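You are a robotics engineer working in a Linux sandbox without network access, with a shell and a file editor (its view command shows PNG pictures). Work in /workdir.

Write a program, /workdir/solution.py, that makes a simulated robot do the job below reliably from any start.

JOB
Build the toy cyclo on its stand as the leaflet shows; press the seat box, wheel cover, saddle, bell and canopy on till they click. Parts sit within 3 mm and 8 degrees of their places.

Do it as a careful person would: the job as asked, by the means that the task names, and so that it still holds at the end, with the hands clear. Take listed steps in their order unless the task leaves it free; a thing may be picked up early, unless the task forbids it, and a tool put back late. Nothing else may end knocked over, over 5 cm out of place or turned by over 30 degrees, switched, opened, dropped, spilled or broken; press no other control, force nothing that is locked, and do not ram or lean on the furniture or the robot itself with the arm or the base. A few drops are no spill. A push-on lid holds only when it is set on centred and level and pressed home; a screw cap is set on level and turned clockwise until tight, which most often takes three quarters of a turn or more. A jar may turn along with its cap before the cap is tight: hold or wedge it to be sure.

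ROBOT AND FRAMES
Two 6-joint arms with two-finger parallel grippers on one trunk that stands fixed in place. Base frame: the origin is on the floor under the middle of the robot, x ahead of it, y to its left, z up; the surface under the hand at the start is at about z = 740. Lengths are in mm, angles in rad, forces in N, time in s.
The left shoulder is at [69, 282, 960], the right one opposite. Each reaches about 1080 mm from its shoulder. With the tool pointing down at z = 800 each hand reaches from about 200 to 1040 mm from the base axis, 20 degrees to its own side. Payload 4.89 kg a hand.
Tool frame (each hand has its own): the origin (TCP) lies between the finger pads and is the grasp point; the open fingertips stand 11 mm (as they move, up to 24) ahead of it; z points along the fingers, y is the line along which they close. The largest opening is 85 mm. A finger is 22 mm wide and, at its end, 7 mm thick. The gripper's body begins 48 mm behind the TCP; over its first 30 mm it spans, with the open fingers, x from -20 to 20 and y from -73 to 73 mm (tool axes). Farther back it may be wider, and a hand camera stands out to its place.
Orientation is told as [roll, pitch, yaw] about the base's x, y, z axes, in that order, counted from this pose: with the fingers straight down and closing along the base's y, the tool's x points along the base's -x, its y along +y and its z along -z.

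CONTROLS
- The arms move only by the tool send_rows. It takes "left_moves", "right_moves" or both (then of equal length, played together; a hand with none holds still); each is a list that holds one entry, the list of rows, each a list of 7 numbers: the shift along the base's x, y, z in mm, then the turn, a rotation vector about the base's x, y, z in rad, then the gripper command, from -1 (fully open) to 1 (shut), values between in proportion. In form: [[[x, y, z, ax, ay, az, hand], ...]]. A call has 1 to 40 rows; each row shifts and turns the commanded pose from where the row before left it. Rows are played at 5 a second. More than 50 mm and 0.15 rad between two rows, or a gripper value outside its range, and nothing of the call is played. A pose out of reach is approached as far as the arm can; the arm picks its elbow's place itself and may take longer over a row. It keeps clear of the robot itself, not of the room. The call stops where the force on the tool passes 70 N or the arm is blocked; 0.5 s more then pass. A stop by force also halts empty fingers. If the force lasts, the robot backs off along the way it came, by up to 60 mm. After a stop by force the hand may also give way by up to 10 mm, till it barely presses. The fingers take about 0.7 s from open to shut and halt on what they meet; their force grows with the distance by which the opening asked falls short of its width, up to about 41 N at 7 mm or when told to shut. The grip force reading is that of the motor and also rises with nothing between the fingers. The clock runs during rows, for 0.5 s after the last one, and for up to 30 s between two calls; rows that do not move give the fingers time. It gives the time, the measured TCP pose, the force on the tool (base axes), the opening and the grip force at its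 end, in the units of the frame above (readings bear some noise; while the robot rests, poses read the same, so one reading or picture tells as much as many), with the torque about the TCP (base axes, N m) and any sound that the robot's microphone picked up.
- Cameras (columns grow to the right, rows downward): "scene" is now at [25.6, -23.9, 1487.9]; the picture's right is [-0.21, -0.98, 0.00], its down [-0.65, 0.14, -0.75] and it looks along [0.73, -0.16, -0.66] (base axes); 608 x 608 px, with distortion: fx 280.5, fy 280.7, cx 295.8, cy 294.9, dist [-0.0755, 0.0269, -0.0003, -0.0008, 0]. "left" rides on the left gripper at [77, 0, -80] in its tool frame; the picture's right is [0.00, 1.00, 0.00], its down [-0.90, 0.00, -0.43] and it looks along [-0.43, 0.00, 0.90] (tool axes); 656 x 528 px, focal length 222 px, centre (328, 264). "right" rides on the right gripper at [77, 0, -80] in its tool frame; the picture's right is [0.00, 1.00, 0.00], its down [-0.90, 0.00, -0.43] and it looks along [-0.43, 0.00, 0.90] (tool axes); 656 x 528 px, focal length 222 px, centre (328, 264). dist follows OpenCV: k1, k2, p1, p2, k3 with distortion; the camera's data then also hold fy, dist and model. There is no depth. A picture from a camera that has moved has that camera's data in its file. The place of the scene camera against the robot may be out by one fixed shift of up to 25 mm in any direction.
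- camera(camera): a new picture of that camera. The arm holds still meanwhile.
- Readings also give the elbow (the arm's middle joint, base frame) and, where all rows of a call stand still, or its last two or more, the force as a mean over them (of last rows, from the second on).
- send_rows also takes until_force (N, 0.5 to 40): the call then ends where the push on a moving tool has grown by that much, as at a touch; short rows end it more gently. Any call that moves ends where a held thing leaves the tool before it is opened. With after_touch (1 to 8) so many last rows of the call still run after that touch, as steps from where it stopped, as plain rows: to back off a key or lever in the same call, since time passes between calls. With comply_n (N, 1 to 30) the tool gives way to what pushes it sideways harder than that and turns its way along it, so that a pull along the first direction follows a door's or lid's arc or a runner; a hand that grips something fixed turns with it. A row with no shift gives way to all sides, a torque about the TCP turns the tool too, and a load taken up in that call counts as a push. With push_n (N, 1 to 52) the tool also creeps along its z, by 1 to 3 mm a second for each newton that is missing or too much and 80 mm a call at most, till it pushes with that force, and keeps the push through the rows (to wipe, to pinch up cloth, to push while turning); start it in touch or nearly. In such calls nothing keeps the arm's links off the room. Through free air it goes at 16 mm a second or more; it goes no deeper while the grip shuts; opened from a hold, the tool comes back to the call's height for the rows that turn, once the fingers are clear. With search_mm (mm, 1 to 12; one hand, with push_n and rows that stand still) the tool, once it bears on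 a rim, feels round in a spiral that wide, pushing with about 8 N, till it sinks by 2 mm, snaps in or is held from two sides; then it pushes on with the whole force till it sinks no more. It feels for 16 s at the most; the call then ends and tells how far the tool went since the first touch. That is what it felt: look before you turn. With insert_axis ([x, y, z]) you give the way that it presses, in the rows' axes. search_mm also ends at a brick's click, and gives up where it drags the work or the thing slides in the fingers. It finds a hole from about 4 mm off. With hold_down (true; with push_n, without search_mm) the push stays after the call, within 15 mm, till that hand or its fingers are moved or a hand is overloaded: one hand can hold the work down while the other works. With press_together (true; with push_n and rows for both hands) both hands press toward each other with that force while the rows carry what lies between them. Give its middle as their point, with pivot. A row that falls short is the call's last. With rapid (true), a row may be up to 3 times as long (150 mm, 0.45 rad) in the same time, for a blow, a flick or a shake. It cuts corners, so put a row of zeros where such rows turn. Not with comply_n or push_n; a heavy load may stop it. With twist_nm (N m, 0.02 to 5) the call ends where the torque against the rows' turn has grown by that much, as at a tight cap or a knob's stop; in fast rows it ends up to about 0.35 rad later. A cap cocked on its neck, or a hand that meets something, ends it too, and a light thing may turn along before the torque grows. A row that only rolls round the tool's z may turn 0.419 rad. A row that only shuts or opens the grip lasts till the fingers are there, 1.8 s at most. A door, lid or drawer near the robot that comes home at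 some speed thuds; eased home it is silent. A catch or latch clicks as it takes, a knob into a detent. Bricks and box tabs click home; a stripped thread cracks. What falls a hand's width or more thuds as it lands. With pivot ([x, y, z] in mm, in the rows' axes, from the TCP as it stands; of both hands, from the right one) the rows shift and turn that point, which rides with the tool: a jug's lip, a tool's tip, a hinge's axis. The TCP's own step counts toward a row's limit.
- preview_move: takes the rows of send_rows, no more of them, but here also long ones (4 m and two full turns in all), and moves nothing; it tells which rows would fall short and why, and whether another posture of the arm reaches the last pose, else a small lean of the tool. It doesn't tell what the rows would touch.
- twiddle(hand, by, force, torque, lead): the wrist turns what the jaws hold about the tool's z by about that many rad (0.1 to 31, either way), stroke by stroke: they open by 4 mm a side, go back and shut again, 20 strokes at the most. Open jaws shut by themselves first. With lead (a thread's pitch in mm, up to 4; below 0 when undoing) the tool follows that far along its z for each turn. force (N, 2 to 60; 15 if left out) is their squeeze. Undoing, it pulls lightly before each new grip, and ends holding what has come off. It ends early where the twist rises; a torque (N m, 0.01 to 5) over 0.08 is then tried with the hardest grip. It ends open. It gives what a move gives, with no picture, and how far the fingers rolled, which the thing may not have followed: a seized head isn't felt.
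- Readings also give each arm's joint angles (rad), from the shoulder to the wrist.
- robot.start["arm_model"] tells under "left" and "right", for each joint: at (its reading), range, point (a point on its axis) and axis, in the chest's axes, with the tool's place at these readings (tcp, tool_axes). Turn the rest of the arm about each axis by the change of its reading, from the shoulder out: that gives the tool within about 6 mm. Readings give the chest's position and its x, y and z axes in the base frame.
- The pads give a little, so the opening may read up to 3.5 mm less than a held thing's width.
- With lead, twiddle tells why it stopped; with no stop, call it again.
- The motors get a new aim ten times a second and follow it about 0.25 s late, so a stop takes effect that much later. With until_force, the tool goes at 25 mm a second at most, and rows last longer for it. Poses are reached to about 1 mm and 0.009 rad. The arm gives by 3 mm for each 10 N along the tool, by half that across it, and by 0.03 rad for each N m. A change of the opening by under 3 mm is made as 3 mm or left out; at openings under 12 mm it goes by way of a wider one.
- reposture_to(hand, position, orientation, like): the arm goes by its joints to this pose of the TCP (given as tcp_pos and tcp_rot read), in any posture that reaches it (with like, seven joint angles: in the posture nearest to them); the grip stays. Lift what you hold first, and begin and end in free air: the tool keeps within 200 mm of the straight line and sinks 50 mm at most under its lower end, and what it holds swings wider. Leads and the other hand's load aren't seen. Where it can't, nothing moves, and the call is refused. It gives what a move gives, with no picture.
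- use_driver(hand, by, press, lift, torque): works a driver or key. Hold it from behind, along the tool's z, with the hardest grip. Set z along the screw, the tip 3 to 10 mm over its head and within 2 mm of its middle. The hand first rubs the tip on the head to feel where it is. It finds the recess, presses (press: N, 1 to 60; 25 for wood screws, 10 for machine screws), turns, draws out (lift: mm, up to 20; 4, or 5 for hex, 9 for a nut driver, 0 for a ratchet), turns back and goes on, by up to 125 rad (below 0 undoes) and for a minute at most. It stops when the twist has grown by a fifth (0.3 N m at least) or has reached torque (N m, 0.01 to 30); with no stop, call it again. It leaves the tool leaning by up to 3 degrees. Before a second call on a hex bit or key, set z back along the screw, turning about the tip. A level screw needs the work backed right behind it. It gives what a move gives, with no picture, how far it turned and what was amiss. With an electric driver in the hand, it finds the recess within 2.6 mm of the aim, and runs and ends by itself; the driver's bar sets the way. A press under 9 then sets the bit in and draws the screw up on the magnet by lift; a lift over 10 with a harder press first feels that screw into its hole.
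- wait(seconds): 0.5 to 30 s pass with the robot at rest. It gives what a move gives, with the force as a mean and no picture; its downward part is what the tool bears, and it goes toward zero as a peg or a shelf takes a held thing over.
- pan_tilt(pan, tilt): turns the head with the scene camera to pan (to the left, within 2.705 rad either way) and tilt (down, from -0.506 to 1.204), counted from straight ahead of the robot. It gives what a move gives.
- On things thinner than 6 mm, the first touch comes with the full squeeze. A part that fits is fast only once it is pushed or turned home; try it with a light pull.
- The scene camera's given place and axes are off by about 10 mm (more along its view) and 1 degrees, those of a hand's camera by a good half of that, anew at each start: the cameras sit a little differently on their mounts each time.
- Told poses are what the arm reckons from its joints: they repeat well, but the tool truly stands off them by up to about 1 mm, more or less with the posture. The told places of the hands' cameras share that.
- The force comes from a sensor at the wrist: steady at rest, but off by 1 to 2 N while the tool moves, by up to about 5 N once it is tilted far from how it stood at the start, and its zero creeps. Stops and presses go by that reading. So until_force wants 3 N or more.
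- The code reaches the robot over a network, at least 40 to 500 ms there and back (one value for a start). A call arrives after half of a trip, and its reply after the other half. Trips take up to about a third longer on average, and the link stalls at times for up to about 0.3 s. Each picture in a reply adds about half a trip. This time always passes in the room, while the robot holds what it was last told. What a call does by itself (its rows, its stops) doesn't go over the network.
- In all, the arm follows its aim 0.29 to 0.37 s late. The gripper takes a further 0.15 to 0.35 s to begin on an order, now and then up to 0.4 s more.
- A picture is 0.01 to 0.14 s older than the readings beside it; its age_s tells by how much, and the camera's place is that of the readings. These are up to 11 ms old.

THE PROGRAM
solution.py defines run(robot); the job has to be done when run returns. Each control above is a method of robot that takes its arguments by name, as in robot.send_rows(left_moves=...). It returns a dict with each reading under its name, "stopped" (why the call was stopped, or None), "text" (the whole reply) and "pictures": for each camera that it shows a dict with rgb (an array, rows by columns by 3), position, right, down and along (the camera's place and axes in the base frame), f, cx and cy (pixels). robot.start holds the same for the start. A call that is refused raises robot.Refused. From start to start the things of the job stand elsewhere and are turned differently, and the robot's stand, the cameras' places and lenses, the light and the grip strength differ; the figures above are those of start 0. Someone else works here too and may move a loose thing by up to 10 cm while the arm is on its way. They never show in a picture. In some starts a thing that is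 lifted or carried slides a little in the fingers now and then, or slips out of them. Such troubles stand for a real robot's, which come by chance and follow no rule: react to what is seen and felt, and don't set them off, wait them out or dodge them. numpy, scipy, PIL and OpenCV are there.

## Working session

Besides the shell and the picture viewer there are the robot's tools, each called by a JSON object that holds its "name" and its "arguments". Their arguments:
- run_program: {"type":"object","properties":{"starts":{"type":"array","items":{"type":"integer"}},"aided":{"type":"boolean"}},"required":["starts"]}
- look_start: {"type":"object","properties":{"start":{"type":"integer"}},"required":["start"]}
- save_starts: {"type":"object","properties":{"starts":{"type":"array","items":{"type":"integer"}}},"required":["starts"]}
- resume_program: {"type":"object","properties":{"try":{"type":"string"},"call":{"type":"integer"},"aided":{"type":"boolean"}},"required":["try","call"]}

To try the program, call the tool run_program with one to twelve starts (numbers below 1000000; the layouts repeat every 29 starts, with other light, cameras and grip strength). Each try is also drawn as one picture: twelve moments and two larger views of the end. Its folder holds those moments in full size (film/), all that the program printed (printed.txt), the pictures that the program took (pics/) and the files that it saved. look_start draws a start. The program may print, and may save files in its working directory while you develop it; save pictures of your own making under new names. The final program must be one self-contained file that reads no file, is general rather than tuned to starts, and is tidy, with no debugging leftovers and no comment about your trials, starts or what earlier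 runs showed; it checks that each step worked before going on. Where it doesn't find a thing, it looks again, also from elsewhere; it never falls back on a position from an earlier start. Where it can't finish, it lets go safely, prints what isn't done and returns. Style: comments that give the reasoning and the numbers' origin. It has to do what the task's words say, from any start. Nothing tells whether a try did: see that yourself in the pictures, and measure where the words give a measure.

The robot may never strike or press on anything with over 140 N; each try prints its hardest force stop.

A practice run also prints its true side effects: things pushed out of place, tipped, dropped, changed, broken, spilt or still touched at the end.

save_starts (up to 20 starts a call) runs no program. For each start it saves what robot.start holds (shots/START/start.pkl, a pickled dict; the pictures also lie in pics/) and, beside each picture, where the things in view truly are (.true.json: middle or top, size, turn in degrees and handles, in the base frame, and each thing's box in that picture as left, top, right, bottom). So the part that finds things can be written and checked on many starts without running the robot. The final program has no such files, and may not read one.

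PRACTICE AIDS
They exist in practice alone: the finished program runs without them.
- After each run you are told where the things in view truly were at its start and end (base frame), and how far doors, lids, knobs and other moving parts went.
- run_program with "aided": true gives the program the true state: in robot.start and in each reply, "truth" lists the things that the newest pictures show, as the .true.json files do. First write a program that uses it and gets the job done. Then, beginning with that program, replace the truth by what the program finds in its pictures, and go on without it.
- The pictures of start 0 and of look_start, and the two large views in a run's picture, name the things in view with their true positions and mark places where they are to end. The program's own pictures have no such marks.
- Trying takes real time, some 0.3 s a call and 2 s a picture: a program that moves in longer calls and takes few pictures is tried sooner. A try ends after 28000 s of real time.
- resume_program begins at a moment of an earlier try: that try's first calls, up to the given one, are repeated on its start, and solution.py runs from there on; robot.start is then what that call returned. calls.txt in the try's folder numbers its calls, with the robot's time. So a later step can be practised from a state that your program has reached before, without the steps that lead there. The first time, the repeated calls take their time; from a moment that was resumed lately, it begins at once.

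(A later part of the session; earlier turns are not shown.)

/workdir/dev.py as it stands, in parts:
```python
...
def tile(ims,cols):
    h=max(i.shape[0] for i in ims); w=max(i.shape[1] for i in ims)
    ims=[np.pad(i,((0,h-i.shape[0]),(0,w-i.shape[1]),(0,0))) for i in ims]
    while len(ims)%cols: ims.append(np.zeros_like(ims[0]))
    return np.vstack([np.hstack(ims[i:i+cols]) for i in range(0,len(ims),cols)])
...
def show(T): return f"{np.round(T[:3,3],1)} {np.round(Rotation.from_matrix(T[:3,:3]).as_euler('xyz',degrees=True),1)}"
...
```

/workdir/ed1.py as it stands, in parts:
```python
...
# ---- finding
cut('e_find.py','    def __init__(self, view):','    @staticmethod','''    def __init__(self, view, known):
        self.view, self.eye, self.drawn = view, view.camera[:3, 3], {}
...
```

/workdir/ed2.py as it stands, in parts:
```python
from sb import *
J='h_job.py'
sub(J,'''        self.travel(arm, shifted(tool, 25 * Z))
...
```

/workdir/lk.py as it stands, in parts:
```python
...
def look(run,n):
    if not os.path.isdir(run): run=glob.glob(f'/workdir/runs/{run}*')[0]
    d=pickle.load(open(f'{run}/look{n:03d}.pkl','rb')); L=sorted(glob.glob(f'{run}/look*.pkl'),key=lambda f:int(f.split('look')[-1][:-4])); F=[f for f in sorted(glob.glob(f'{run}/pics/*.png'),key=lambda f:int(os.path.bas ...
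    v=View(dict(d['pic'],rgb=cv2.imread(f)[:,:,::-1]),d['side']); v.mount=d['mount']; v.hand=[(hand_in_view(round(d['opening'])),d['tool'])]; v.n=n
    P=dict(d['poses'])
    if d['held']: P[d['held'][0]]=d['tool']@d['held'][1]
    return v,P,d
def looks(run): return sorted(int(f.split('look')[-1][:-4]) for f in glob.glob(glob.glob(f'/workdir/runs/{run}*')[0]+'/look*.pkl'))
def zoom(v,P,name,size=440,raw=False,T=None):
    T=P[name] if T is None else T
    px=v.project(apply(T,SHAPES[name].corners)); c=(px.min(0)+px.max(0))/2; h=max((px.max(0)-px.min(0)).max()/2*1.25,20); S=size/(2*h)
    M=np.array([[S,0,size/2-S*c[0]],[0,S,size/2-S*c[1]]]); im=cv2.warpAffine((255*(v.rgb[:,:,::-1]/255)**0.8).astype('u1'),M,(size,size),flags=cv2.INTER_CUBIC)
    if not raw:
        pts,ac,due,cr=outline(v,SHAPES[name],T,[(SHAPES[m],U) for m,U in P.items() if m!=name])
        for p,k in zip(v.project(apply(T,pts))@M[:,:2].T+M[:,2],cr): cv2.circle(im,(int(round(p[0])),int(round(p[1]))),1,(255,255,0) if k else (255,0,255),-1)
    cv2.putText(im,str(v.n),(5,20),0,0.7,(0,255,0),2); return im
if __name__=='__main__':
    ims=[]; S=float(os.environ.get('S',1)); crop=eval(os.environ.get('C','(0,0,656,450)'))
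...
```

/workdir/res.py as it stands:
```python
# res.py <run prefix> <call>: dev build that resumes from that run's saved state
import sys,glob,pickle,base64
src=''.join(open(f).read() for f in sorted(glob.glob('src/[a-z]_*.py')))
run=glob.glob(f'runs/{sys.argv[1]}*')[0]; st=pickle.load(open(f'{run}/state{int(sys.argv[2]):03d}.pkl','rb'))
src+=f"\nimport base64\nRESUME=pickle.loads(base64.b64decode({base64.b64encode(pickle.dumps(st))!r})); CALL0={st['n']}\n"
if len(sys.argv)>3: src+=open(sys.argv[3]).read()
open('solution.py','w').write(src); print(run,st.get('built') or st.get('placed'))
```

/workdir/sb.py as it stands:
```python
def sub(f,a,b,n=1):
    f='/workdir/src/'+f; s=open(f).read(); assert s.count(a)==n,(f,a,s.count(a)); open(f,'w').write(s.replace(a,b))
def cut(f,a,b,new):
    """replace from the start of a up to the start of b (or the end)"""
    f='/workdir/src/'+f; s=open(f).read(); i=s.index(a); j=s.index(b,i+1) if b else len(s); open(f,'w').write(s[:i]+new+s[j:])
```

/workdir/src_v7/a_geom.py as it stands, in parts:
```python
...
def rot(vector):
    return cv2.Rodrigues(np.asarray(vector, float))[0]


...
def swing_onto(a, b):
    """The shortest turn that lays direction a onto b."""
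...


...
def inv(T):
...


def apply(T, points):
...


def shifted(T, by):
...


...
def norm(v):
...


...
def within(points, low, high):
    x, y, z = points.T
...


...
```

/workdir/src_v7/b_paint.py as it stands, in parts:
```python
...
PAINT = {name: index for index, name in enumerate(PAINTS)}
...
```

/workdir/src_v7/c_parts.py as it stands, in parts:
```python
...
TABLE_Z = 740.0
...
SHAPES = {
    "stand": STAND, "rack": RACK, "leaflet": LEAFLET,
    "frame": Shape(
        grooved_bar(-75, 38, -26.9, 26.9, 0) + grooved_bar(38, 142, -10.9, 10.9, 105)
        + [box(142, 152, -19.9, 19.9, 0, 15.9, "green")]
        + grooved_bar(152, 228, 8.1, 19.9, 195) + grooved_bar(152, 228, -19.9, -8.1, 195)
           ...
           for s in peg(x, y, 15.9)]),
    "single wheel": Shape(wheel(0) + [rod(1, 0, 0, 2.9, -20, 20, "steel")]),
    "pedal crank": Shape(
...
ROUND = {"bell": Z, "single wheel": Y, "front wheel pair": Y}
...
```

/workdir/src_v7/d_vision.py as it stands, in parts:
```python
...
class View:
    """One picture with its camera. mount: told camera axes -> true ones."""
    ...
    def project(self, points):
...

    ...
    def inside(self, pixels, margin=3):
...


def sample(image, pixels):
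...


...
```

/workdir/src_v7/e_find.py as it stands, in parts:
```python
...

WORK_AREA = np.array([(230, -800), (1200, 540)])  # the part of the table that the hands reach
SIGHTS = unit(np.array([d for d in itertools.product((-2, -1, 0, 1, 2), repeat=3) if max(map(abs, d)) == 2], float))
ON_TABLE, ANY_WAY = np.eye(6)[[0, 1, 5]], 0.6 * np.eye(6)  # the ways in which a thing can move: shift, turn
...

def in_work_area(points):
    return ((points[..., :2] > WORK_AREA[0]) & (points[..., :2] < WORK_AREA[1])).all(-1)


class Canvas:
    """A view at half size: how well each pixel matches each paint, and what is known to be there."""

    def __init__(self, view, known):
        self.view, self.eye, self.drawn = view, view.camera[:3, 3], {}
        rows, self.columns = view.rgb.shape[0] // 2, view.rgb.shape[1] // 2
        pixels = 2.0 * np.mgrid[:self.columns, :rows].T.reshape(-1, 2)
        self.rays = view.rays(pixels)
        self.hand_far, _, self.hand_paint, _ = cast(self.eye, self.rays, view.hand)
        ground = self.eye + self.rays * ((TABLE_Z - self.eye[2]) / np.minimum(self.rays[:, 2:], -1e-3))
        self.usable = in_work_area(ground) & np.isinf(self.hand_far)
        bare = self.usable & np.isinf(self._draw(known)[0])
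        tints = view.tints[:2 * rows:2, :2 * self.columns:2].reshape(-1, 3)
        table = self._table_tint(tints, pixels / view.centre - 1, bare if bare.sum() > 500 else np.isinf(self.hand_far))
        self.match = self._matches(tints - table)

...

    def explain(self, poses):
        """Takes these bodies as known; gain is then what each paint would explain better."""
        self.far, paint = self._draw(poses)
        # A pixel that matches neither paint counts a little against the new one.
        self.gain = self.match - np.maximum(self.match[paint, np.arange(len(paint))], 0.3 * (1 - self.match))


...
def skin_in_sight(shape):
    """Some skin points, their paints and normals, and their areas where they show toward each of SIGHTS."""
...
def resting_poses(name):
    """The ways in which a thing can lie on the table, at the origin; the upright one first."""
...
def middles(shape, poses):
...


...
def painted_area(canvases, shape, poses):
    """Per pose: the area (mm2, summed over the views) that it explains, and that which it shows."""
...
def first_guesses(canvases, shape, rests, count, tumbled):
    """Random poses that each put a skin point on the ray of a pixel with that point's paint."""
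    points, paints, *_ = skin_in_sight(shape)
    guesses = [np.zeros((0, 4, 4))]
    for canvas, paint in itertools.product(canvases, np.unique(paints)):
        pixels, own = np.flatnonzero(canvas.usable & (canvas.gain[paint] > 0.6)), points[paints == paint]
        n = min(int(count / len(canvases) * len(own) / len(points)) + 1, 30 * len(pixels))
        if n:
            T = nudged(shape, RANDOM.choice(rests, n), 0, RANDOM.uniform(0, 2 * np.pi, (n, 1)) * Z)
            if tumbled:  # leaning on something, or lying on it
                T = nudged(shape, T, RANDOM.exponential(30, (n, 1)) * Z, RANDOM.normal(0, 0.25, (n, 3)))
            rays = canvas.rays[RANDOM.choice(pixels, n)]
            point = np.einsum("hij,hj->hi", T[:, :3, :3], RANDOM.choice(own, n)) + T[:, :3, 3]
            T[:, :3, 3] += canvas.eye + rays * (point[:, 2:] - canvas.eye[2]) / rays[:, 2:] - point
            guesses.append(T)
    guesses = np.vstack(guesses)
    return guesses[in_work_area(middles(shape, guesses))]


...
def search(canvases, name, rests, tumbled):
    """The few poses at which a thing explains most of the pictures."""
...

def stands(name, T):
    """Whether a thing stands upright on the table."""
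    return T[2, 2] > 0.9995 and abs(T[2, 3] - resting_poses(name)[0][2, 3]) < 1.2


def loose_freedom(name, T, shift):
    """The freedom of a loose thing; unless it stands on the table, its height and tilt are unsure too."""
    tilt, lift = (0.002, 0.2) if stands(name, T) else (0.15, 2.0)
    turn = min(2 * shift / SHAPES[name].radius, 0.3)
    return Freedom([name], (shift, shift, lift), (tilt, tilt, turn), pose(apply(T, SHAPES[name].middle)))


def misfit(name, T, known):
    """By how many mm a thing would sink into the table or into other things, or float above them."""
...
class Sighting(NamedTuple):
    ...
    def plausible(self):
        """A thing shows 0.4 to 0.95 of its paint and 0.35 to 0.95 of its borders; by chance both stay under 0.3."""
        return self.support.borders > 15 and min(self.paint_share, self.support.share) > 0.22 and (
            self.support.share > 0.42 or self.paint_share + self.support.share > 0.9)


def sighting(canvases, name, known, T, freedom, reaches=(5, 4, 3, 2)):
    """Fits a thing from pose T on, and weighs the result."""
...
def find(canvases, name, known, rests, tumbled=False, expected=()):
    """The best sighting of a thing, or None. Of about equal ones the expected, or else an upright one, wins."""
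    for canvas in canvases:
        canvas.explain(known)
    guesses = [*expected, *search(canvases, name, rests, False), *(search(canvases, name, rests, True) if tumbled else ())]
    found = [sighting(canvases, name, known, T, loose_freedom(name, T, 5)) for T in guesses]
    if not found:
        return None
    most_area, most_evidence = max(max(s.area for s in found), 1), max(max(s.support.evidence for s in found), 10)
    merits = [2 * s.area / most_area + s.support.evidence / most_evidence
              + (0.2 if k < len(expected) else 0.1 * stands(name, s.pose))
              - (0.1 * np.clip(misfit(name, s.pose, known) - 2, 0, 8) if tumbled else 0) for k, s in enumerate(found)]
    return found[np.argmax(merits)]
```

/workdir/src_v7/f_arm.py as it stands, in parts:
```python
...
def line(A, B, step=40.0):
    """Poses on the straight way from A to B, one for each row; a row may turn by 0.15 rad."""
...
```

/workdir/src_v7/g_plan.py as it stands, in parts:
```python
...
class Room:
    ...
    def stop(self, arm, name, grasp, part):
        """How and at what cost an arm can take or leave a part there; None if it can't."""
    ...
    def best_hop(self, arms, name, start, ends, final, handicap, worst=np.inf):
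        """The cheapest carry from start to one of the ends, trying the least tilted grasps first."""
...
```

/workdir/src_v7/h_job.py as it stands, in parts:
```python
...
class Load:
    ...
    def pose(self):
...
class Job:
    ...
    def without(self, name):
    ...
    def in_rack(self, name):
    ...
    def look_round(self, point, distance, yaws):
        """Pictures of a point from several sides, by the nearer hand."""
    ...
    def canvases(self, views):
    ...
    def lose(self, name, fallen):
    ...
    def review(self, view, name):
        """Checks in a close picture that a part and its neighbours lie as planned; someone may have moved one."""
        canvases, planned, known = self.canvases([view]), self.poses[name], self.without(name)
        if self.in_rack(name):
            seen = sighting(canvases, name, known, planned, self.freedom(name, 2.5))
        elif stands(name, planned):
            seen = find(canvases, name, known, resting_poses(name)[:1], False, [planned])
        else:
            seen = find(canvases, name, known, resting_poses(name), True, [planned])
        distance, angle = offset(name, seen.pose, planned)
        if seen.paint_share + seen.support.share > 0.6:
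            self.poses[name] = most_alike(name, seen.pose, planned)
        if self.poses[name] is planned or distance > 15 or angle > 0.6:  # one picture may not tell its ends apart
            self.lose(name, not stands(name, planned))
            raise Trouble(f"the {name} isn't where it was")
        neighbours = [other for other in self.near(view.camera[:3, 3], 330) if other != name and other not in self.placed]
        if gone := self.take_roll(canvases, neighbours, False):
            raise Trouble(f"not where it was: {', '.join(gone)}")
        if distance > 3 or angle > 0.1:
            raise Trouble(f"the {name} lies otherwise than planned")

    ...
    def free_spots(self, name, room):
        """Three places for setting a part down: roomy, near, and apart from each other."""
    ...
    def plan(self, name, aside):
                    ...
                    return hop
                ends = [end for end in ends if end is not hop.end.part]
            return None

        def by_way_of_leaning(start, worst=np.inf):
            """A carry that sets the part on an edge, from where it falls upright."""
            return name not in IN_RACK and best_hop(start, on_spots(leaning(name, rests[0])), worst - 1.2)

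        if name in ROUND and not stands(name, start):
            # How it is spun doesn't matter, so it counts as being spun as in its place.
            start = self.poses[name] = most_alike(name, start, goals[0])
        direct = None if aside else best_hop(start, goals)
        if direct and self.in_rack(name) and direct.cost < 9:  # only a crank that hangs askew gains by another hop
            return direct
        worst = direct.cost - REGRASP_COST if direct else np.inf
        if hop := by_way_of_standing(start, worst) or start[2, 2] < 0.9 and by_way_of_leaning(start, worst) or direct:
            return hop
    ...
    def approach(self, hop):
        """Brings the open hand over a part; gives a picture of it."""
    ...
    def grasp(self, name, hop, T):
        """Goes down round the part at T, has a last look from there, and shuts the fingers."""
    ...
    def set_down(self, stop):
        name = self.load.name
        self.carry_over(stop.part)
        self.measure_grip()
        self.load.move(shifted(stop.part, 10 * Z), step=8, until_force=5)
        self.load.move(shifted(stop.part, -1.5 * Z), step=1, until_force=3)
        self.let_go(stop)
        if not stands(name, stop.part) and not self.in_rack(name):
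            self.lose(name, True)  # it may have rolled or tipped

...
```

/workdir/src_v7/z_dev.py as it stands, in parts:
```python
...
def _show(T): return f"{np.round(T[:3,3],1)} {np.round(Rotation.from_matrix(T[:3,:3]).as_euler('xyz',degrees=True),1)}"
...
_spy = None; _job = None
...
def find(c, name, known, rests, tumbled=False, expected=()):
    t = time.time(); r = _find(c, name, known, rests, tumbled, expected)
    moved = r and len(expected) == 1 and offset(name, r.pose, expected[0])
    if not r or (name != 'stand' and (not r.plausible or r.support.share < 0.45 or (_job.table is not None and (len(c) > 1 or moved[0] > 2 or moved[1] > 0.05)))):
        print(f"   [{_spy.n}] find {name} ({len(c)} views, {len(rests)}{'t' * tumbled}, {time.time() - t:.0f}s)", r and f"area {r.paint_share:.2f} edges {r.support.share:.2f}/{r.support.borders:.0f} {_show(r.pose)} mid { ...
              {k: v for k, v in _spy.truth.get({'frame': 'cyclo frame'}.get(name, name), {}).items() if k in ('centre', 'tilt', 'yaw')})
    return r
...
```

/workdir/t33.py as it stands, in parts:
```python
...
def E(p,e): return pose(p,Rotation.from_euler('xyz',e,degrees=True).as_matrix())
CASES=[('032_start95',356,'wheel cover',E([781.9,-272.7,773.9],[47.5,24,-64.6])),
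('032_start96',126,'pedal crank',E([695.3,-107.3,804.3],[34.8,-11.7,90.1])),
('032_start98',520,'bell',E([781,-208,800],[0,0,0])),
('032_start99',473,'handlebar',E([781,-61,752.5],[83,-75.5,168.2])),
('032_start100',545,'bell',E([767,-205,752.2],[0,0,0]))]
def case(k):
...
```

View /workdir/v/a.png

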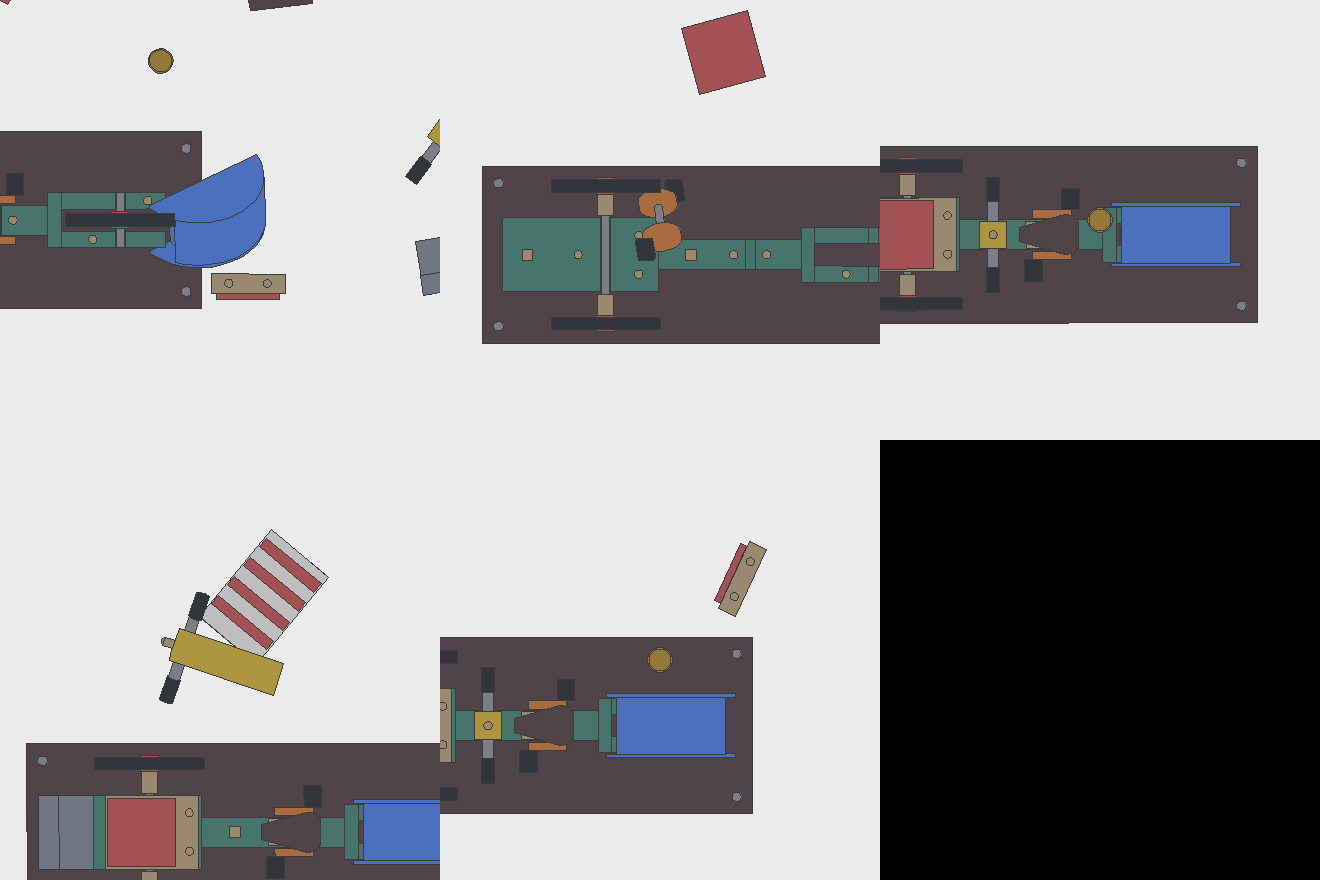

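```bash
cd /workdir; cat > t34.py <<'E'
from lk import *
sh=SHAPES['single wheel']
print({n:round(sh.skin_area[sh.skin_paint==PAINT[n]].sum()) for n in ('black','spokes','red','steel')})
p,pa,no,ar=skin_in_sight(sh); print((np.hypot(p[:,0],p[:,2])[pa==PAINT['black']]<33).mean())
ims=[]
for s in (95,96,97,98,99,100):
    run=f'032_start{s}'; L=looks(run)[:8]
    g=np.mgrid[1300:150:-3,750:-950:-3].transpose(1,2,0); pts=np.concatenate([g,np.full(g.shape[:2]+(1,),740.)],2)
    acc=[]
    for n in L:
        v,P,d=look(run,n); px=v.project(pts); im=sample(v.rgb,px); ok=v.inside(px)&(px[...,1]<250)
        acc.append(np.where(ok[...,None],im,np.nan))
    im=np.nan_to_num(np.nanmedian(acc,0))[:,:,::-1].astype('u1').copy()
    for x in range(200,1301,100): cv2.putText(im,str(x),(0,(1300-x)//3+4),0,0.35,(0,255,0)); cv2.line(im,(30,(1300-x)//3),(45,(1300-x)//3),(0,255,0))
    for y in range(-900,701,200): cv2.putText(im,str(y),((750-y)//3-10,12),0,0.35,(0,255,0))
    v,P,d=look(run,looks(run)[14]); print(s,P['stand'][:2,3].round(),P['leaflet'][:2,3].round())
    ims.append(im)
cv2.imwrite('v/a.png',tile(ims,3))
E
rm -f v/a.png; python3 t34.py 2>&1 | grep -v Warn
```

```text
  im=np.nan_to_num(np.nanmedian(acc,0))[:,:,::-1].astype('u1').copy()
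{'black': 5257, 'spokes': 6738, 'red': 314, 'steel': 559}
0.0
95 [770.  23.] [1039. -127.]
96 [670. -28.] [ 905. -216.]
97 [720.  72.] [1016.  -66.]
98 [770. -28.] [1058. -203.]
99 [670.  72.] [959. -31.]
100 [719.  22.] [992. -34.]
```

View /workdir/v/a.png

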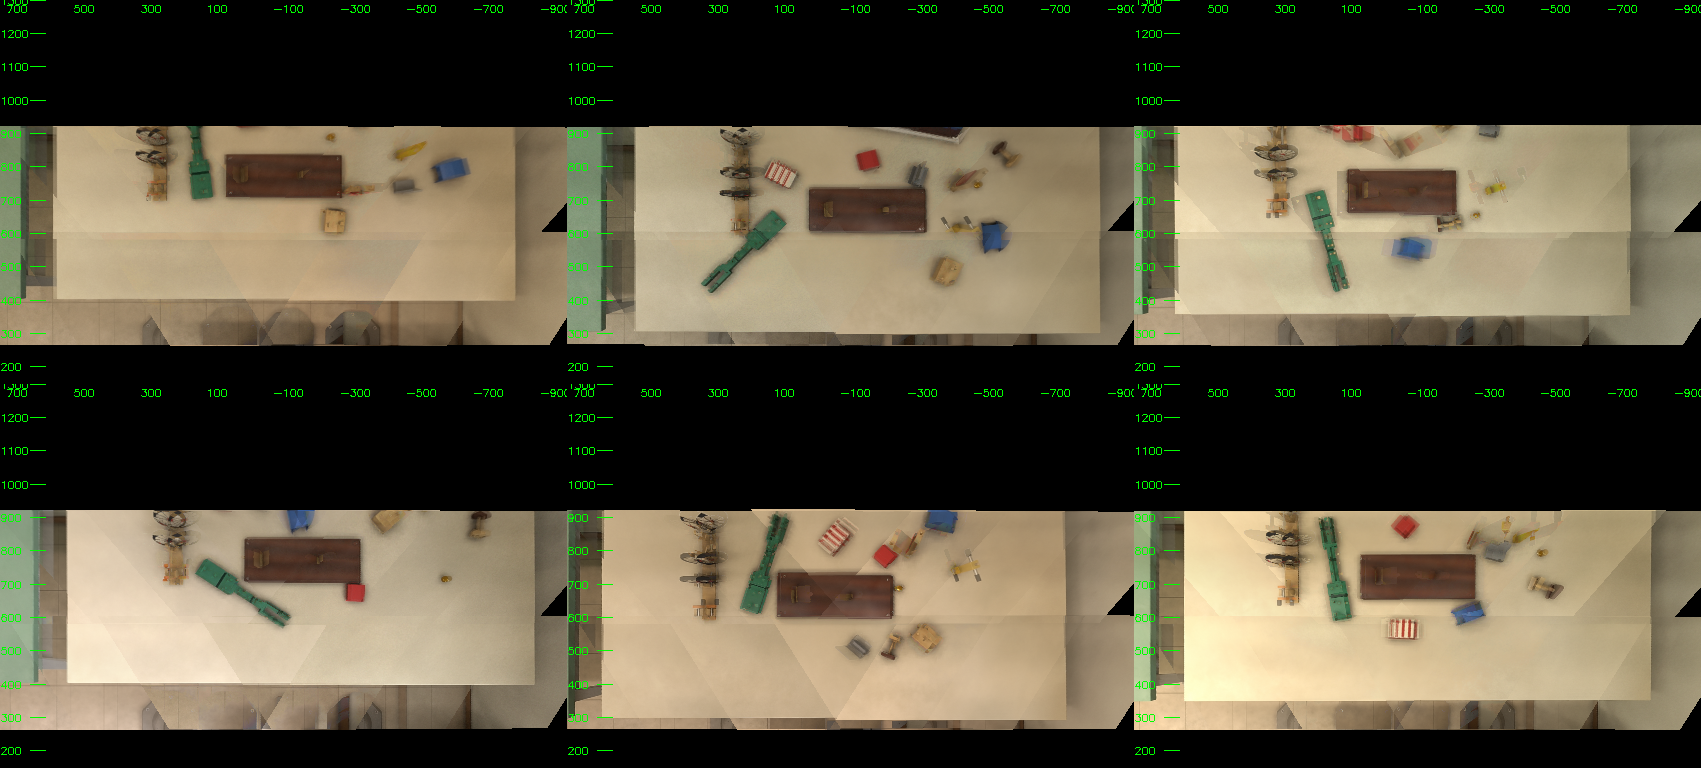

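```bash
cd /workdir; cat > ed3.py <<'E'
from sb import *
# ---- vision
sub('e_find.py','''WORK_AREA = np.array([(230, -800), (1200, 540)])  # the part of the table that the hands reach
''','''WORK_AREA = np.array([(230, -800), (1200, 540)])  # all that the hands reach
TABLE_TOP = np.array([(-550, -360), (785, 420)])  # in the axes of the stand, which is screwed to it
''')
cut('e_find.py','def in_work_area(points):','class Canvas:','''def in_area(points, area):
    return ((points[..., :2] > area[0]) & (points[..., :2] < area[1])).all(-1)


''')
sub('e_find.py','''        self.usable = in_work_area(ground) & np.isinf(self.hand_far)
''','''        self.usable = in_area(ground, WORK_AREA) & np.isinf(self.hand_far)
        if "stand" in known:  # the robot's dark base, beyond the table's edge, looks like tyres
            self.usable &= in_area(apply(inv(known["stand"]), ground), TABLE_TOP)
''')
sub('e_find.py','''    def explain(self, poses):''','''    def narrow_to(self, point, radius):
        """Keeps searches to the surroundings of a point."""
        self.usable &= norm(np.cross(self.rays, point - self.eye)) < radius

    def explain(self, poses):''')
sub('e_find.py','guesses[in_work_area(middles(shape, guesses))]','guesses[in_area(middles(shape, guesses), WORK_AREA)]')
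cut('e_find.py','def stands(name, T):','def loose_freedom','''def upright(T):
    return T[2, 2] > 0.9995


def stood_up(name, T, known):
    """A thing near T, but upright on the table or on what lies under it."""
    shape = SHAPES[name]
    middle = apply(T, shape.middle)
    axes = swing_onto(T[:3, 2], Z) @ T[:3, :3]
    U = pose(middle - axes @ shape.middle, axes)
    points = apply(inv(U), np.vstack([apply(V, SHAPES[other].points) for other, V in known.items()]))
    under = within(points, np.r_[0.7 * shape.low[:2], -np.inf], np.r_[0.7 * shape.high[:2], shape.middle[2]])
    return shifted(U, (under[:, 2].max(initial=TABLE_Z - U[2, 3]) - shape.low[2]) * Z)


''')
sub('e_find.py','''unless it stands on the table, its height''','''unless it stands upright, its height''')
sub('e_find.py','if stands(name, T) else','if upright(T) else')
sub('e_find.py','''        return self.support.borders > 15 and min(self.paint_share, self.support.share) > 0.22 and (
            self.support.share > 0.42 or self.paint_share + self.support.share > 0.9)
''','''        borders, share = self.support.borders, self.support.share
        return borders > 100 and share > 0.55 or borders > 15 and min(self.paint_share, share) > 0.22 and (
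            share > 0.42 or self.paint_share + share > 0.9)
''')
sub('e_find.py','''    if not found:
        return None
''','''    if not found:
        return None
    if tumbled:  # a small thing's tilt is hard to tell, so the best places also get an upright guess
        best = sorted(found, key=lambda s: -s.area)[:3]
        guesses = [stood_up(name, s.pose, known) for s in best if s.pose[2, 2] > 0.8 or name == "bell"]
        found += [sighting(canvases, name, known, T, loose_freedom(name, T, 5)) for T in guesses]
''')
sub('e_find.py','0.1 * stands(name, s.pose)','0.1 * upright(s.pose)')
sub('h_job.py','''        elif stands(name, planned):
            seen = find(canvases, name, known, resting_poses(name)[:1], False, [planned])
        else:
''','''        elif upright(planned) and planned[2, 3] < resting_poses(name)[0][2, 3] + 3:
            seen = find(canvases, name, known, resting_poses(name)[:1], False, [planned])
        else:
            canvases[0].narrow_to(apply(planned, SHAPES[name].middle), SHAPES[name].radius + 10)
''')
sub('h_job.py','self.lose(name, not stands(name, planned))','self.lose(name, not on_table)')
sub('h_job.py','''        elif upright(planned) and planned[2, 3] < resting_poses(name)[0][2, 3] + 3:
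''','''        elif on_table:
''')
sub('h_job.py','''self.poses[name], self.without(name)
        if self.in_rack(name):''','''self.poses[name], self.without(name)
        on_table = upright(planned) and planned[2, 3] < resting_poses(name)[0][2, 3] + 3
        if self.in_rack(name):''')
sub('h_job.py','name in ROUND and not stands(name, start)','name in ROUND and not upright(start)')
sub('h_job.py','if not stands(name, stop.part) and','if not upright(stop.part) and')
E
python3 ed3.py; grep -n "stands(" src/*.py *.py | head; cat > t35.py <<'E'
# refind fallen parts on saved seeks: run, list of look numbers, part
from lk import *
def tr(d,name): return d['truth'].get({'frame':'cyclo frame'}.get(name,name))
def test(run,last,k,name):
    L=looks(run); i=L.index(last); data=[look(run,n) for n in L[i-k+1:i+1]]
    known={n:T for n,T in data[-1][2]['poses'].items() if n!=name}
    cs=[Canvas(v,known) for v,_,_ in data]; t=time.time()
    s=find(cs,name,known,resting_poses(name),True)
    q=[tr(d,name) for _,_,d in data if tr(d,name)][-1]
    print(run[-3:],last,name,f"{s.plausible} area {s.paint_share:.2f} edges {s.support.share:.2f}/{s.support.borders:.0f} mid {apply(s.pose,SHAPES[name].middle).round(1)} tilt {np.degrees(np.arccos(s.pose[2,2])):.0f} | {q['centre']} {q['tilt']} {time.time()-t:.0f}s",flush=True)
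if __name__=='__main__':
  for n in (513,520,527,534,541,548,555): test('032_start98',n,3,'bell')
  for n in (545,): test('032_start100',n,3,'bell')
  test('032_start97',480,3,'bell')
  for n in (155,177,199): test('032_start95',n,8,'single wheel')
  test('032_start95',207,3,'single wheel')
E
python3 t35.py; grep "find bell" runs/032_start100/printed.txt | cut -c1-150
```

```text
ed1.py:203:def stands(name, T):
ed1.py:210:    tilt, lift = (0.002, 0.2) if stands(name, T) else (0.15, 2.0)
ed1.py:254:              + (0.2 if k < len(expected) else 0.1 * stands(name, s.pose))
ed3.py:23:cut('e_find.py','def stands(name, T):','def loose_freedom','''def upright(T):
ed3.py:40:sub('e_find.py','if stands(name, T) else','if upright(T) else')
ed3.py:56:sub('e_find.py','0.1 * stands(name, s.pose)','0.1 * upright(s.pose)')
ed3.py:57:sub('h_job.py','''        elif stands(name, planned):
ed3.py:65:sub('h_job.py','self.lose(name, not stands(name, planned))','self.lose(name, not on_table)')
ed3.py:73:sub('h_job.py','name in ROUND and not stands(name, start)','name in ROUND and not upright(start)')
ed3.py:74:sub('h_job.py','if not stands(name, stop.part) and','if not upright(stop.part) and')
t98 513 bell True area 0.76 edges 0.65/79 mid [ 782.4 -207.4  808.2] tilt 0 | [781.0, -208.0, 808.0] 0 3s
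t98 520 bell True area 0.73 edges 0.64/78 mid [ 782.9 -207.3  808.1] tilt 0 | [781.0, -208.0, 808.0] 0 4s
t98 527 bell True area 0.68 edges 0.64/82 mid [ 782.4 -207.1  808.1] tilt 0 | [781.0, -208.0, 808.0] 0 3s
t98 534 bell True area 0.71 edges 0.65/76 mid [ 782.8 -208.3  808.8] tilt 12 | [781.0, -208.0, 808.0] 0 3s
t98 541 bell True area 0.72 edges 0.60/82 mid [ 782.6 -207.5  808.2] tilt 0 | [781.0, -208.0, 808.0] 0 3s
t98 548 bell True area 0.68 edges 0.63/85 mid [ 782.5 -206.9  808.1] tilt 0 | [781.0, -208.0, 808.0] 0 3s
t98 555 bell True area 0.73 edges 0.62/80 mid [ 782.6 -207.1  808.1] tilt 0 | [781.0, -208.0, 808.0] 0 4s
100 545 bell True area 0.67 edges 0.58/87 mid [ 767.4 -206.7  763.9] tilt 26 | [767.0, -205.0, 760.0] 0 3s
t97 480 bell True area 0.72 edges 0.56/143 mid [721.  -50.9 876. ] tilt 0 | [720.0, -51.0, 876.0] 0 4s
t95 155 single wheel False area 0.22 edges 0.38/283 mid [1007.  -305.7  744.4] tilt 127 | [1007.0, -308.0, 760.0] 71 3s
   [545] find bell (3 views, 3t, 4s) area 0.75 edges 0.59/92 [ 768.  -200.2  758.3] [ 34.9 -12.   -4.2] mid [ 766. -205.  765.] {'centre': [767.0, -20
   [549] find bell (1 views, 3t, 1s) area 0.79 edges 0.38/53 [745.8 -76.  825.6] [-169.    45.9  -16. ] mid [741. -73. 820.] {'centre': [767.0, -205.0
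   [556] find bell (3 views, 3t, 3s) area 0.82 edges 0.56/75 [ 765.8 -205.9  766.4] [176.9   9.9 147.7] mid [ 767. -206.  758.] {'centre': [767.0, -20
   [563] find bell (3 views, 3t, 3s) area 0.73 edges 0.60/100 [ 766.3 -201.8  756.7] [ -22.2   10.6 -148.7] mid [ 767. -205.  764.] {'centre': [767.0,
   [567] find bell (1 views, 3t, 1s) area 0.56 edges 0.00/0 [ 720.5 -142.6  803.8] [ 88.6  28.6 179.9] mid [ 720. -134.  804.] {'centre': [767.0, -205
   [574] find bell (3 views, 3t, 3s) area 0.75 edges 0.51/89 [ 763.8 -210.3  758.7] [ 36.6  -2.3 148.6] mid [ 767. -206.  765.] {'centre': [767.0, -20
   [581] find bell (3 views, 3t, 3s) area 0.70 edges 0.57/90 [ 769.5 -209.4  757. ] [-15.2  19.8  90.7] mid [ 767. -207.  764.] {'centre': [767.0, -20
   [585] find bell (1 views, 3t, 1s) area 0.74 edges 0.51/63 [ 767.  -208.3  756.2] [  0.5 -16.  -92.6] mid [ 767. -206.  764.] {'centre': [767.0, -20
   [588] find bell (1 views, 3t, 1s) area 0.78 edges 0.45/65 [ 766.  -207.8  755.9] [ -4.8 -12.2 -88.8] mid [ 767. -206.  764.] {'centre': [767.0, -20
   [591] find bell (1 views, 3t, 1s) area 0.86 edges 0.53/58 [ 758.  -210.5  750.5] [-57.    2.6 -53.4] mid [ 764. -207.  755.] {'centre': [767.0, -20
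   [598] find bell (3 views, 3t, 3s) area 0.76 edges 0.54/111 [ 766.6 -202.2  755.4] [ -13.7   15.7 -130.6] mid [ 767. -205.  763.] {'centre': [767.0,
   [602] find bell (1 views, 3t, 1s) area 0.52 edges 0.36/10 [ 727.4 -135.2  803.2] [  66.5   58.8 -100.8] mid [ 719. -137.  805.] {'centre': [767.0, Traceback (most recent call last):
  File "/workdir/t35.py", line 15, in <module>
    for n in (155,177,199): test('032_start95',n,8,'single wheel')
                            ~~~~^^^^^^^^^^^^^^^^^^^^^^^^^^^^^^^^^^
  File "/workdir/t35.py", line 10, in test
    print(run[-3:],last,name,f"{s.plausible} area {s.paint_share:.2f} edges {s.support.share:.2f}/{s.support.borders:.0f} mid {apply(s.pose,SHAPES[name].middle).round(1)} tilt {np.degrees(np.arccos(s.pose[2,2])):.0f} | {q['centre']} {q['tilt']} {time.time()-t:.0f}s",flush=True)
                                ^^^^^^^^^^^
AttributeError: 'NoneType' object has no attribute 'plausible'
```

```bash
cd /workdir; cat > t36.py <<'E'
from lk import *
run='032_start100'; name='bell'
L=looks(run); i=L.index(545); data=[look(run,n) for n in L[i-2:i+1]]+[look(run,n) for n in (549,585,588)]
known={n:T for n,T in data[-1][2]['poses'].items() if n!=name}
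T=pose((767,-205,752.3)); ims=[]
for v,_,_ in data:
    ims+= [zoom(v,known,name,220,True,T)]
for v,_,_ in data:
    ims+= [zoom(v,known,name,220,False,T)]
cs=[Canvas(v,known) for v,_,_ in data[:3]]
s=sighting(cs,name,known,T,loose_freedom(name,T,5)); print(s.area,s.paint_share,s.support.evidence,s.support.borders,show(s.pose),misfit(name,s.pose,known))
s=find(cs,name,known,resting_poses(name),True); print(s.area,s.paint_share,s.support.evidence,s.support.borders,show(s.pose),misfit(name,s.pose,known))
print(show(stood_up(name,s.pose,known)))
for v,_,_ in data:
    ims+= [zoom(v,known,name,220,False,s.pose)]
cv2.imwrite('v/a.png',tile(ims,6))
E
rm -f v/a.png; python3 t36.py
```

```text
387.07196968392043 0.6383929432800902 12.17444708844367 84.0 [ 766.5 -206.1  752.4] [-0.   0.  -0.4] 0.15922386477222972
437.19118521934934 0.7496845143849211 17.215886219354054 106.0 [ 765.9 -202.   756. ] [ -12.2   16.5 -122.8] 0.6925425563480303
[ 766.2 -204.8  752.5] [   0.    0. -121.]
```

View /workdir/v/a.png

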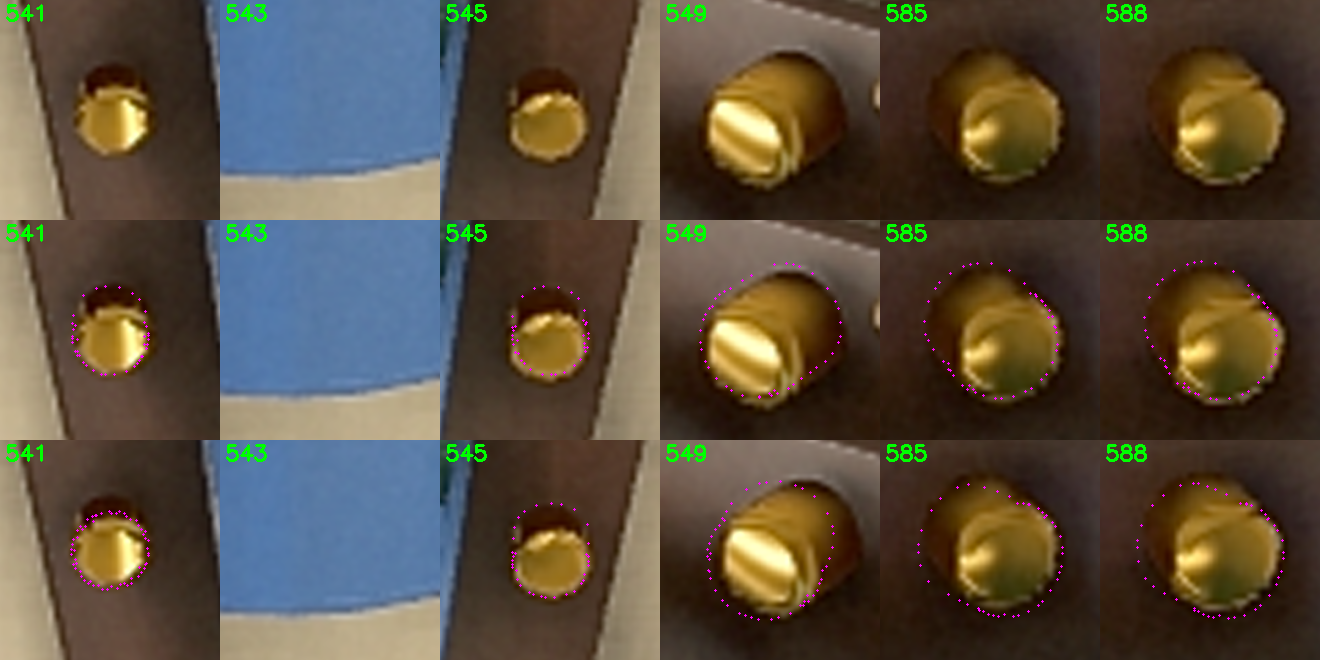

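```bash
cd /workdir; cat > ed3.py <<'E'
from sb import *
cut('e_find.py','def stood_up(name, T, known):','def loose_freedom','''def floor_under(name, T, known):
    """How far above the table lies the surface under a thing's middle."""
    shape = SHAPES[name]
    points = np.vstack([apply(U, SHAPES[other].points) for other, U in known.items()])
    middle, reach = apply(T, shape.middle), 0.3 * shape.radius
    return within(points, middle - (reach, reach, np.inf), middle + (reach, reach, 0))[:, 2].max(initial=TABLE_Z) - TABLE_Z


''')
sub('e_find.py','if upright(T) else','if upright(T) or name == "bell" else')
cut('e_find.py','''    guesses = [*expected, *search(canvases, name, rests, False), *(search''','''    most_area,''','''    guesses = [*expected, *search(canvases, name, rests, False)]
    if tumbled and (askew := search(canvases, name, rests, True)):
        if floor := floor_under(name, askew[0], known):
            guesses += search(canvases, name, [shifted(T, floor * Z) for T in rests], False)
        if name != "bell":  # it is too small to lean on anything, and too glossy to show its tilt
            guesses += askew
    found = [sighting(canvases, name, known, T, loose_freedom(name, T, 5)) for T in guesses]
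    if not found:
        return None
''')
E
python3 ed3.py; sed -i 's/    q=\[tr/    if not s: return print(run,last,None)\n    q=[tr/; s/for n in (545,)/for n in (545,556,563,574,581,598)/' t35.py; python3 t35.py;  python3 -c "
from lk import *
L=looks('032_start95'); print([n for n in L if 130<n<285])"
```

```text
t98 513 bell True area 0.74 edges 0.48/66 mid [ 782.2 -208.1  808.8] tilt 90 | [781.0, -208.0, 808.0] 0 4s
t98 520 bell True area 0.74 edges 0.50/58 mid [ 782.7 -208.5  808.8] tilt 90 | [781.0, -208.0, 808.0] 0 4s
t98 527 bell True area 0.76 edges 0.40/76 mid [ 781.2 -208.   808. ] tilt 180 | [781.0, -208.0, 808.0] 0 4s
t98 534 bell True area 0.68 edges 0.48/64 mid [ 783.1 -209.   808.8] tilt 90 | [781.0, -208.0, 808.0] 0 4s
t98 541 bell True area 0.78 edges 0.46/66 mid [ 782.5 -208.1  808.9] tilt 90 | [781.0, -208.0, 808.0] 0 4s
t98 548 bell True area 0.71 edges 0.45/64 mid [ 782.  -207.3  808.8] tilt 90 | [781.0, -208.0, 808.0] 0 4s
t98 555 bell True area 0.73 edges 0.61/83 mid [ 782.5 -207.4  808.1] tilt 0 | [781.0, -208.0, 808.0] 0 4s
100 545 bell True area 0.77 edges 0.34/75 mid [ 766.4 -204.6  760.8] tilt 180 | [767.0, -205.0, 760.0] 0 4s
100 556 bell True area 0.85 edges 0.47/80 mid [ 766.1 -205.8  760.7] tilt 180 | [767.0, -205.0, 760.0] 0 4s
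100 563 bell True area 0.64 edges 0.38/62 mid [ 766.1 -206.4  761.4] tilt 90 | [767.0, -205.0, 760.0] 0 4s
100 574 bell True area 0.73 edges 0.33/76 mid [ 766.8 -204.5  760.8] tilt 180 | [767.0, -205.0, 760.0] 0 4s
100 581 bell True area 0.73 edges 0.40/54 mid [ 766.5 -206.2  761.5] tilt 90 | [767.0, -205.0, 760.0] 0 4s
100 598 bell True area 0.70 edges 0.39/60 mid [ 766.3 -206.2  761.4] tilt 90 | [767.0, -205.0, 760.0] 0 3s
t97 480 bell True area 0.73 edges 0.53/138 mid [720.9 -50.9 876.1] tilt 0 | [720.0, -51.0, 876.0] 0 3s
t95 155 single wheel True area -0.02 edges 0.71/245 mid [1006.9 -307.   759.5] tilt 103 | [1007.0, -308.0, 760.0] 71 2s
032_start95 177 None
t95 199 single wheel False area 0.28 edges 0.00/0 mid [1095.3   13.2  757.6] tilt 107 | [1007.0, -308.0, 760.0] 71 2s
t95 207 single wheel True area 0.21 edges 0.72/231 mid [1006.  -306.2  759.8] tilt 76 | [1007.0, -308.0, 760.0] 71 1s
[132, 134, 141, 143, 145, 147, 149, 151, 153, 155, 163, 165, 167, 169, 171, 173, 175, 177, 185, 187, 189, 191, 193, 195, 197, 199, 203, 205, 207, 214, 216, 218, 220, 222, 224, 226, 228, 236, 238, 240, 242, 244, 246, 248, 250, 258, 260, 262, 264, 266, 268, 270, 272, 276, 278, 280, 283]
```

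```bash
cd /workdir; cat > t36.py <<'E'
from lk import *
run='032_start95'; name='single wheel'
data=[look(run,n) for n in (151,153,155,203,205,207)]
known={n:T for n,T in data[-1][2]['poses'].items() if n!=name}
T=pose([1006.1,-306.2,759.7],Rotation.from_euler('xyz',[108.7,15.4,81.5],degrees=True).as_matrix()); ims=[]
for v,_,_ in data: ims+= [zoom(v,known,name,220,True,T)]
for v,_,_ in data:
    c=Canvas(v,known); c.explain(known); print(painted_area([c],SHAPES[name],T[None]))
    g=c.gain[PAINT['black']].reshape(-1,c.columns); w=View(dict(rgb=np.zeros((2,2,3)),right=X,down=Y,along=Z,position=X,f=1,cx=1,cy=1)); import copy; w=copy.copy(v); w.rgb=np.repeat(np.repeat(np.clip(128+127*g,0,255),2,0),2,1)[...,None]*np.ones(3)
    ims+= [zoom(w,known,name,220,False,T)]
cv2.imwrite('v/a.png',tile(ims,6))
E
rm -f v/a.png; python3 t36.py
```

```text
(array([-152.99]), array([1297.78]))
(array([-139.33]), array([1127.97]))
(array([68.82]), array([246.51]))
(array([426.72]), array([1302.45]))
(array([-44.33]), array([439.7]))
(array([-2.06]), array([81.9]))
```

View /workdir/v/a.png

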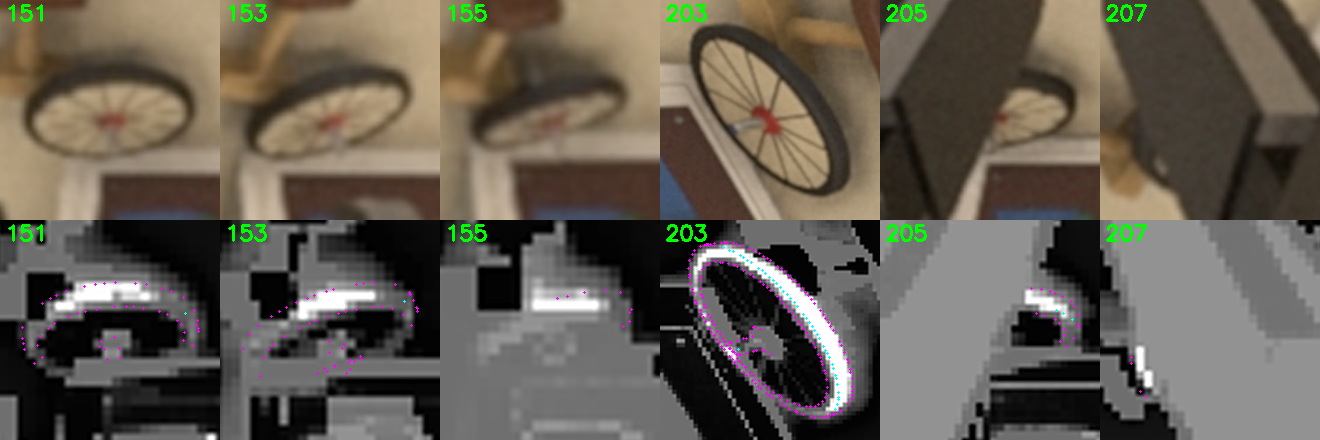

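```bash
cd /workdir; cat > ex.py <<'E'
def _build(j):
    for name in ('seat pad','bell'):
        for side in (1,2):
            rests=resting_poses(name); rest=sorted(rests,key=lambda r:-r[2,2])[side]
            room=j.room(without=name); spots=j.free_spots(name,room)
            ends=[pose((*spot,0),rot(k*np.pi/4*Z))@T for spot in spots for k in range(8) for T in ([rest] if side==1 else [rest])]
            hop=room.best_hop(j.arms,name,j.poses[name],ends,False,0)
            print(name,side,_show(rest),hop and hop.cost)
            if not hop: continue
            j.approach(hop); j.grasp(name,hop,j.poses[name]); j.set_down(hop.end)
            spot=apply(hop.end.part,SHAPES[name].middle)
            for yaws in ((1.4,0,-1.4),):
                vs=j.look_round(np.r_[spot[:2],760],190,yaws); print(name,side,[v.n for v in vs],_spy.truth[name]['centre'],_spy.truth[name]['tilt'],_spy.truth[name]['yaw'],_show(hop.end.part))
            vs=j.look_round(np.r_[spot[:2],750],80,(0.5,-1)); print('close',[v.n for v in vs])
            j.poses[name]=hop.end.part; j.lost={}
Job.build=_build
E
ls runs/032_start97/state0*; python3 res.py 032_start97 28 ex.py
```

```text
runs/032_start97/state028.pkl
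runs/032_start97/state033.pkl
runs/032_start97/state036.pkl
runs/032_start97/state052.pkl
runs/032_start97/state072.pkl
runs/032_start97/state092.pkl
runs/032_start97 []
```

{"name": "resume_program", "arguments": {"try": "032_start97", "call": 28, "aided": true}}

```text
start 97: the program ran to its end; ended at 98 s after 1 calls; force stops 0; side effects: none; picture: runs/035_start97/film.png
truly, at the start (base frame, mm): cyclo frame middle [570.0, 181.0, 753.0], turned -164.0 degrees; front wheel pair middle [865.0, 324.0, 786.0], turned -90.0 degrees; pedal crank middle [675.0, 326.0, 786.0], turned -90.0 degrees; single wheel middle [760.0, 326.0, 786.0], turned -90.0 degrees; footrest middle [908.0, -323.0, 760.0], turned 170.0 degrees; handlebar middle [726.0, -322.0, 784.0], turned -71.0 degrees; seat pad middle [897.0, 77.0, 748.0], turned -2.0 degrees; backrest middle [847.0, -45.0, 784.0], turned -55.0 degrees; seat box middle [942.0, -188.0, 759.0], turned -147.0 degrees; wheel cover middle [546.0, -82.0, 761.0], turned 79.0 degrees; saddle middle [630.0, -201.0, 753.0], turned -173.0 degrees; bell middle [653.0, -283.0, 748.0], turned -130.0 degrees; canopy middle [937.0, 174.0, 749.0], turned -112.0 degrees
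truly, at the end (base frame, mm): cyclo frame middle [570.0, 181.0, 753.0], turned -164.0 degrees; front wheel pair middle [865.0, 324.0, 786.0], turned -90.0 degrees; pedal crank middle [675.0, 326.0, 786.0], turned -90.0 degrees; single wheel middle [760.0, 326.0, 786.0], turned -90.0 degrees; footrest middle [908.0, -323.0, 760.0], turned 170.0 degrees; handlebar middle [726.0, -322.0, 784.0], turned -71.0 degrees; seat pad middle [897.0, 77.0, 748.0], turned -2.0 degrees; backrest middle [847.0, -45.0, 784.0], turned -55.0 degrees; seat box middle [942.0, -188.0, 759.0], turned -147.0 degrees; wheel cover middle [546.0, -82.0, 761.0], turned 79.0 degrees; saddle middle [630.0, -201.0, 753.0], turned -173.0 degrees; bell middle [653.0, -283.0, 748.0], turned -130.0 degrees; canopy middle [937.0, 174.0, 749.0], turned -112.0 degrees
solution.py:2038: UserWarning: Gimbal lock detected. Setting third angle to zero since it is not possible to uniquely determine all angles.
  job.build()
seat pad 1 [  8.4   0.  764.8] [  0. -90.   0.] None
seat pad 2 [ -0.    0.  756.9] [180.   0. 180.] None
bell 1 [ -7.1  -4.1 748.9] [-90.  60. -60.] None
bell 2 [ -0.    0.  756.4] [180.   0. 180.] None
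Not done: frame, front wheel pair, pedal crank, single wheel, seat box, wheel cover, footrest, saddle, seat pad, handlebar, bell, backrest, canopy.
calls 29 sim 98s real 3s off: ['frame [-150.2  225.5  -44.1] tilt 0', 'front wheel pair [144.9 292.   -8.7] tilt 15', 'pedal crank [-45.2 399.   -8.7] tilt 15', 'single wheel [ 39.8 489.   -8.6] tilt 15', 'seat box [ 221.9 -218.   -60.1] tilt 0', 'wheel cover [-174.2   81.   -60.4] tilt 0', 'footrest [ 187.9 -415.9  -60. ] tilt 0', 'saddle [ -90.1 -130.2  -80.9] tilt 90', 'seat pad [176.9  39.  -88.7] tilt 0', 'handlebar [   5.9 -292.   -60.8] tilt 0', 'bell [ -67.1 -253.  -140.4] tilt 0', 'backrest [126.9 -50.4 -88.8] tilt 0', 'canopy [ 217.   137.  -168.8] tilt 0']
```

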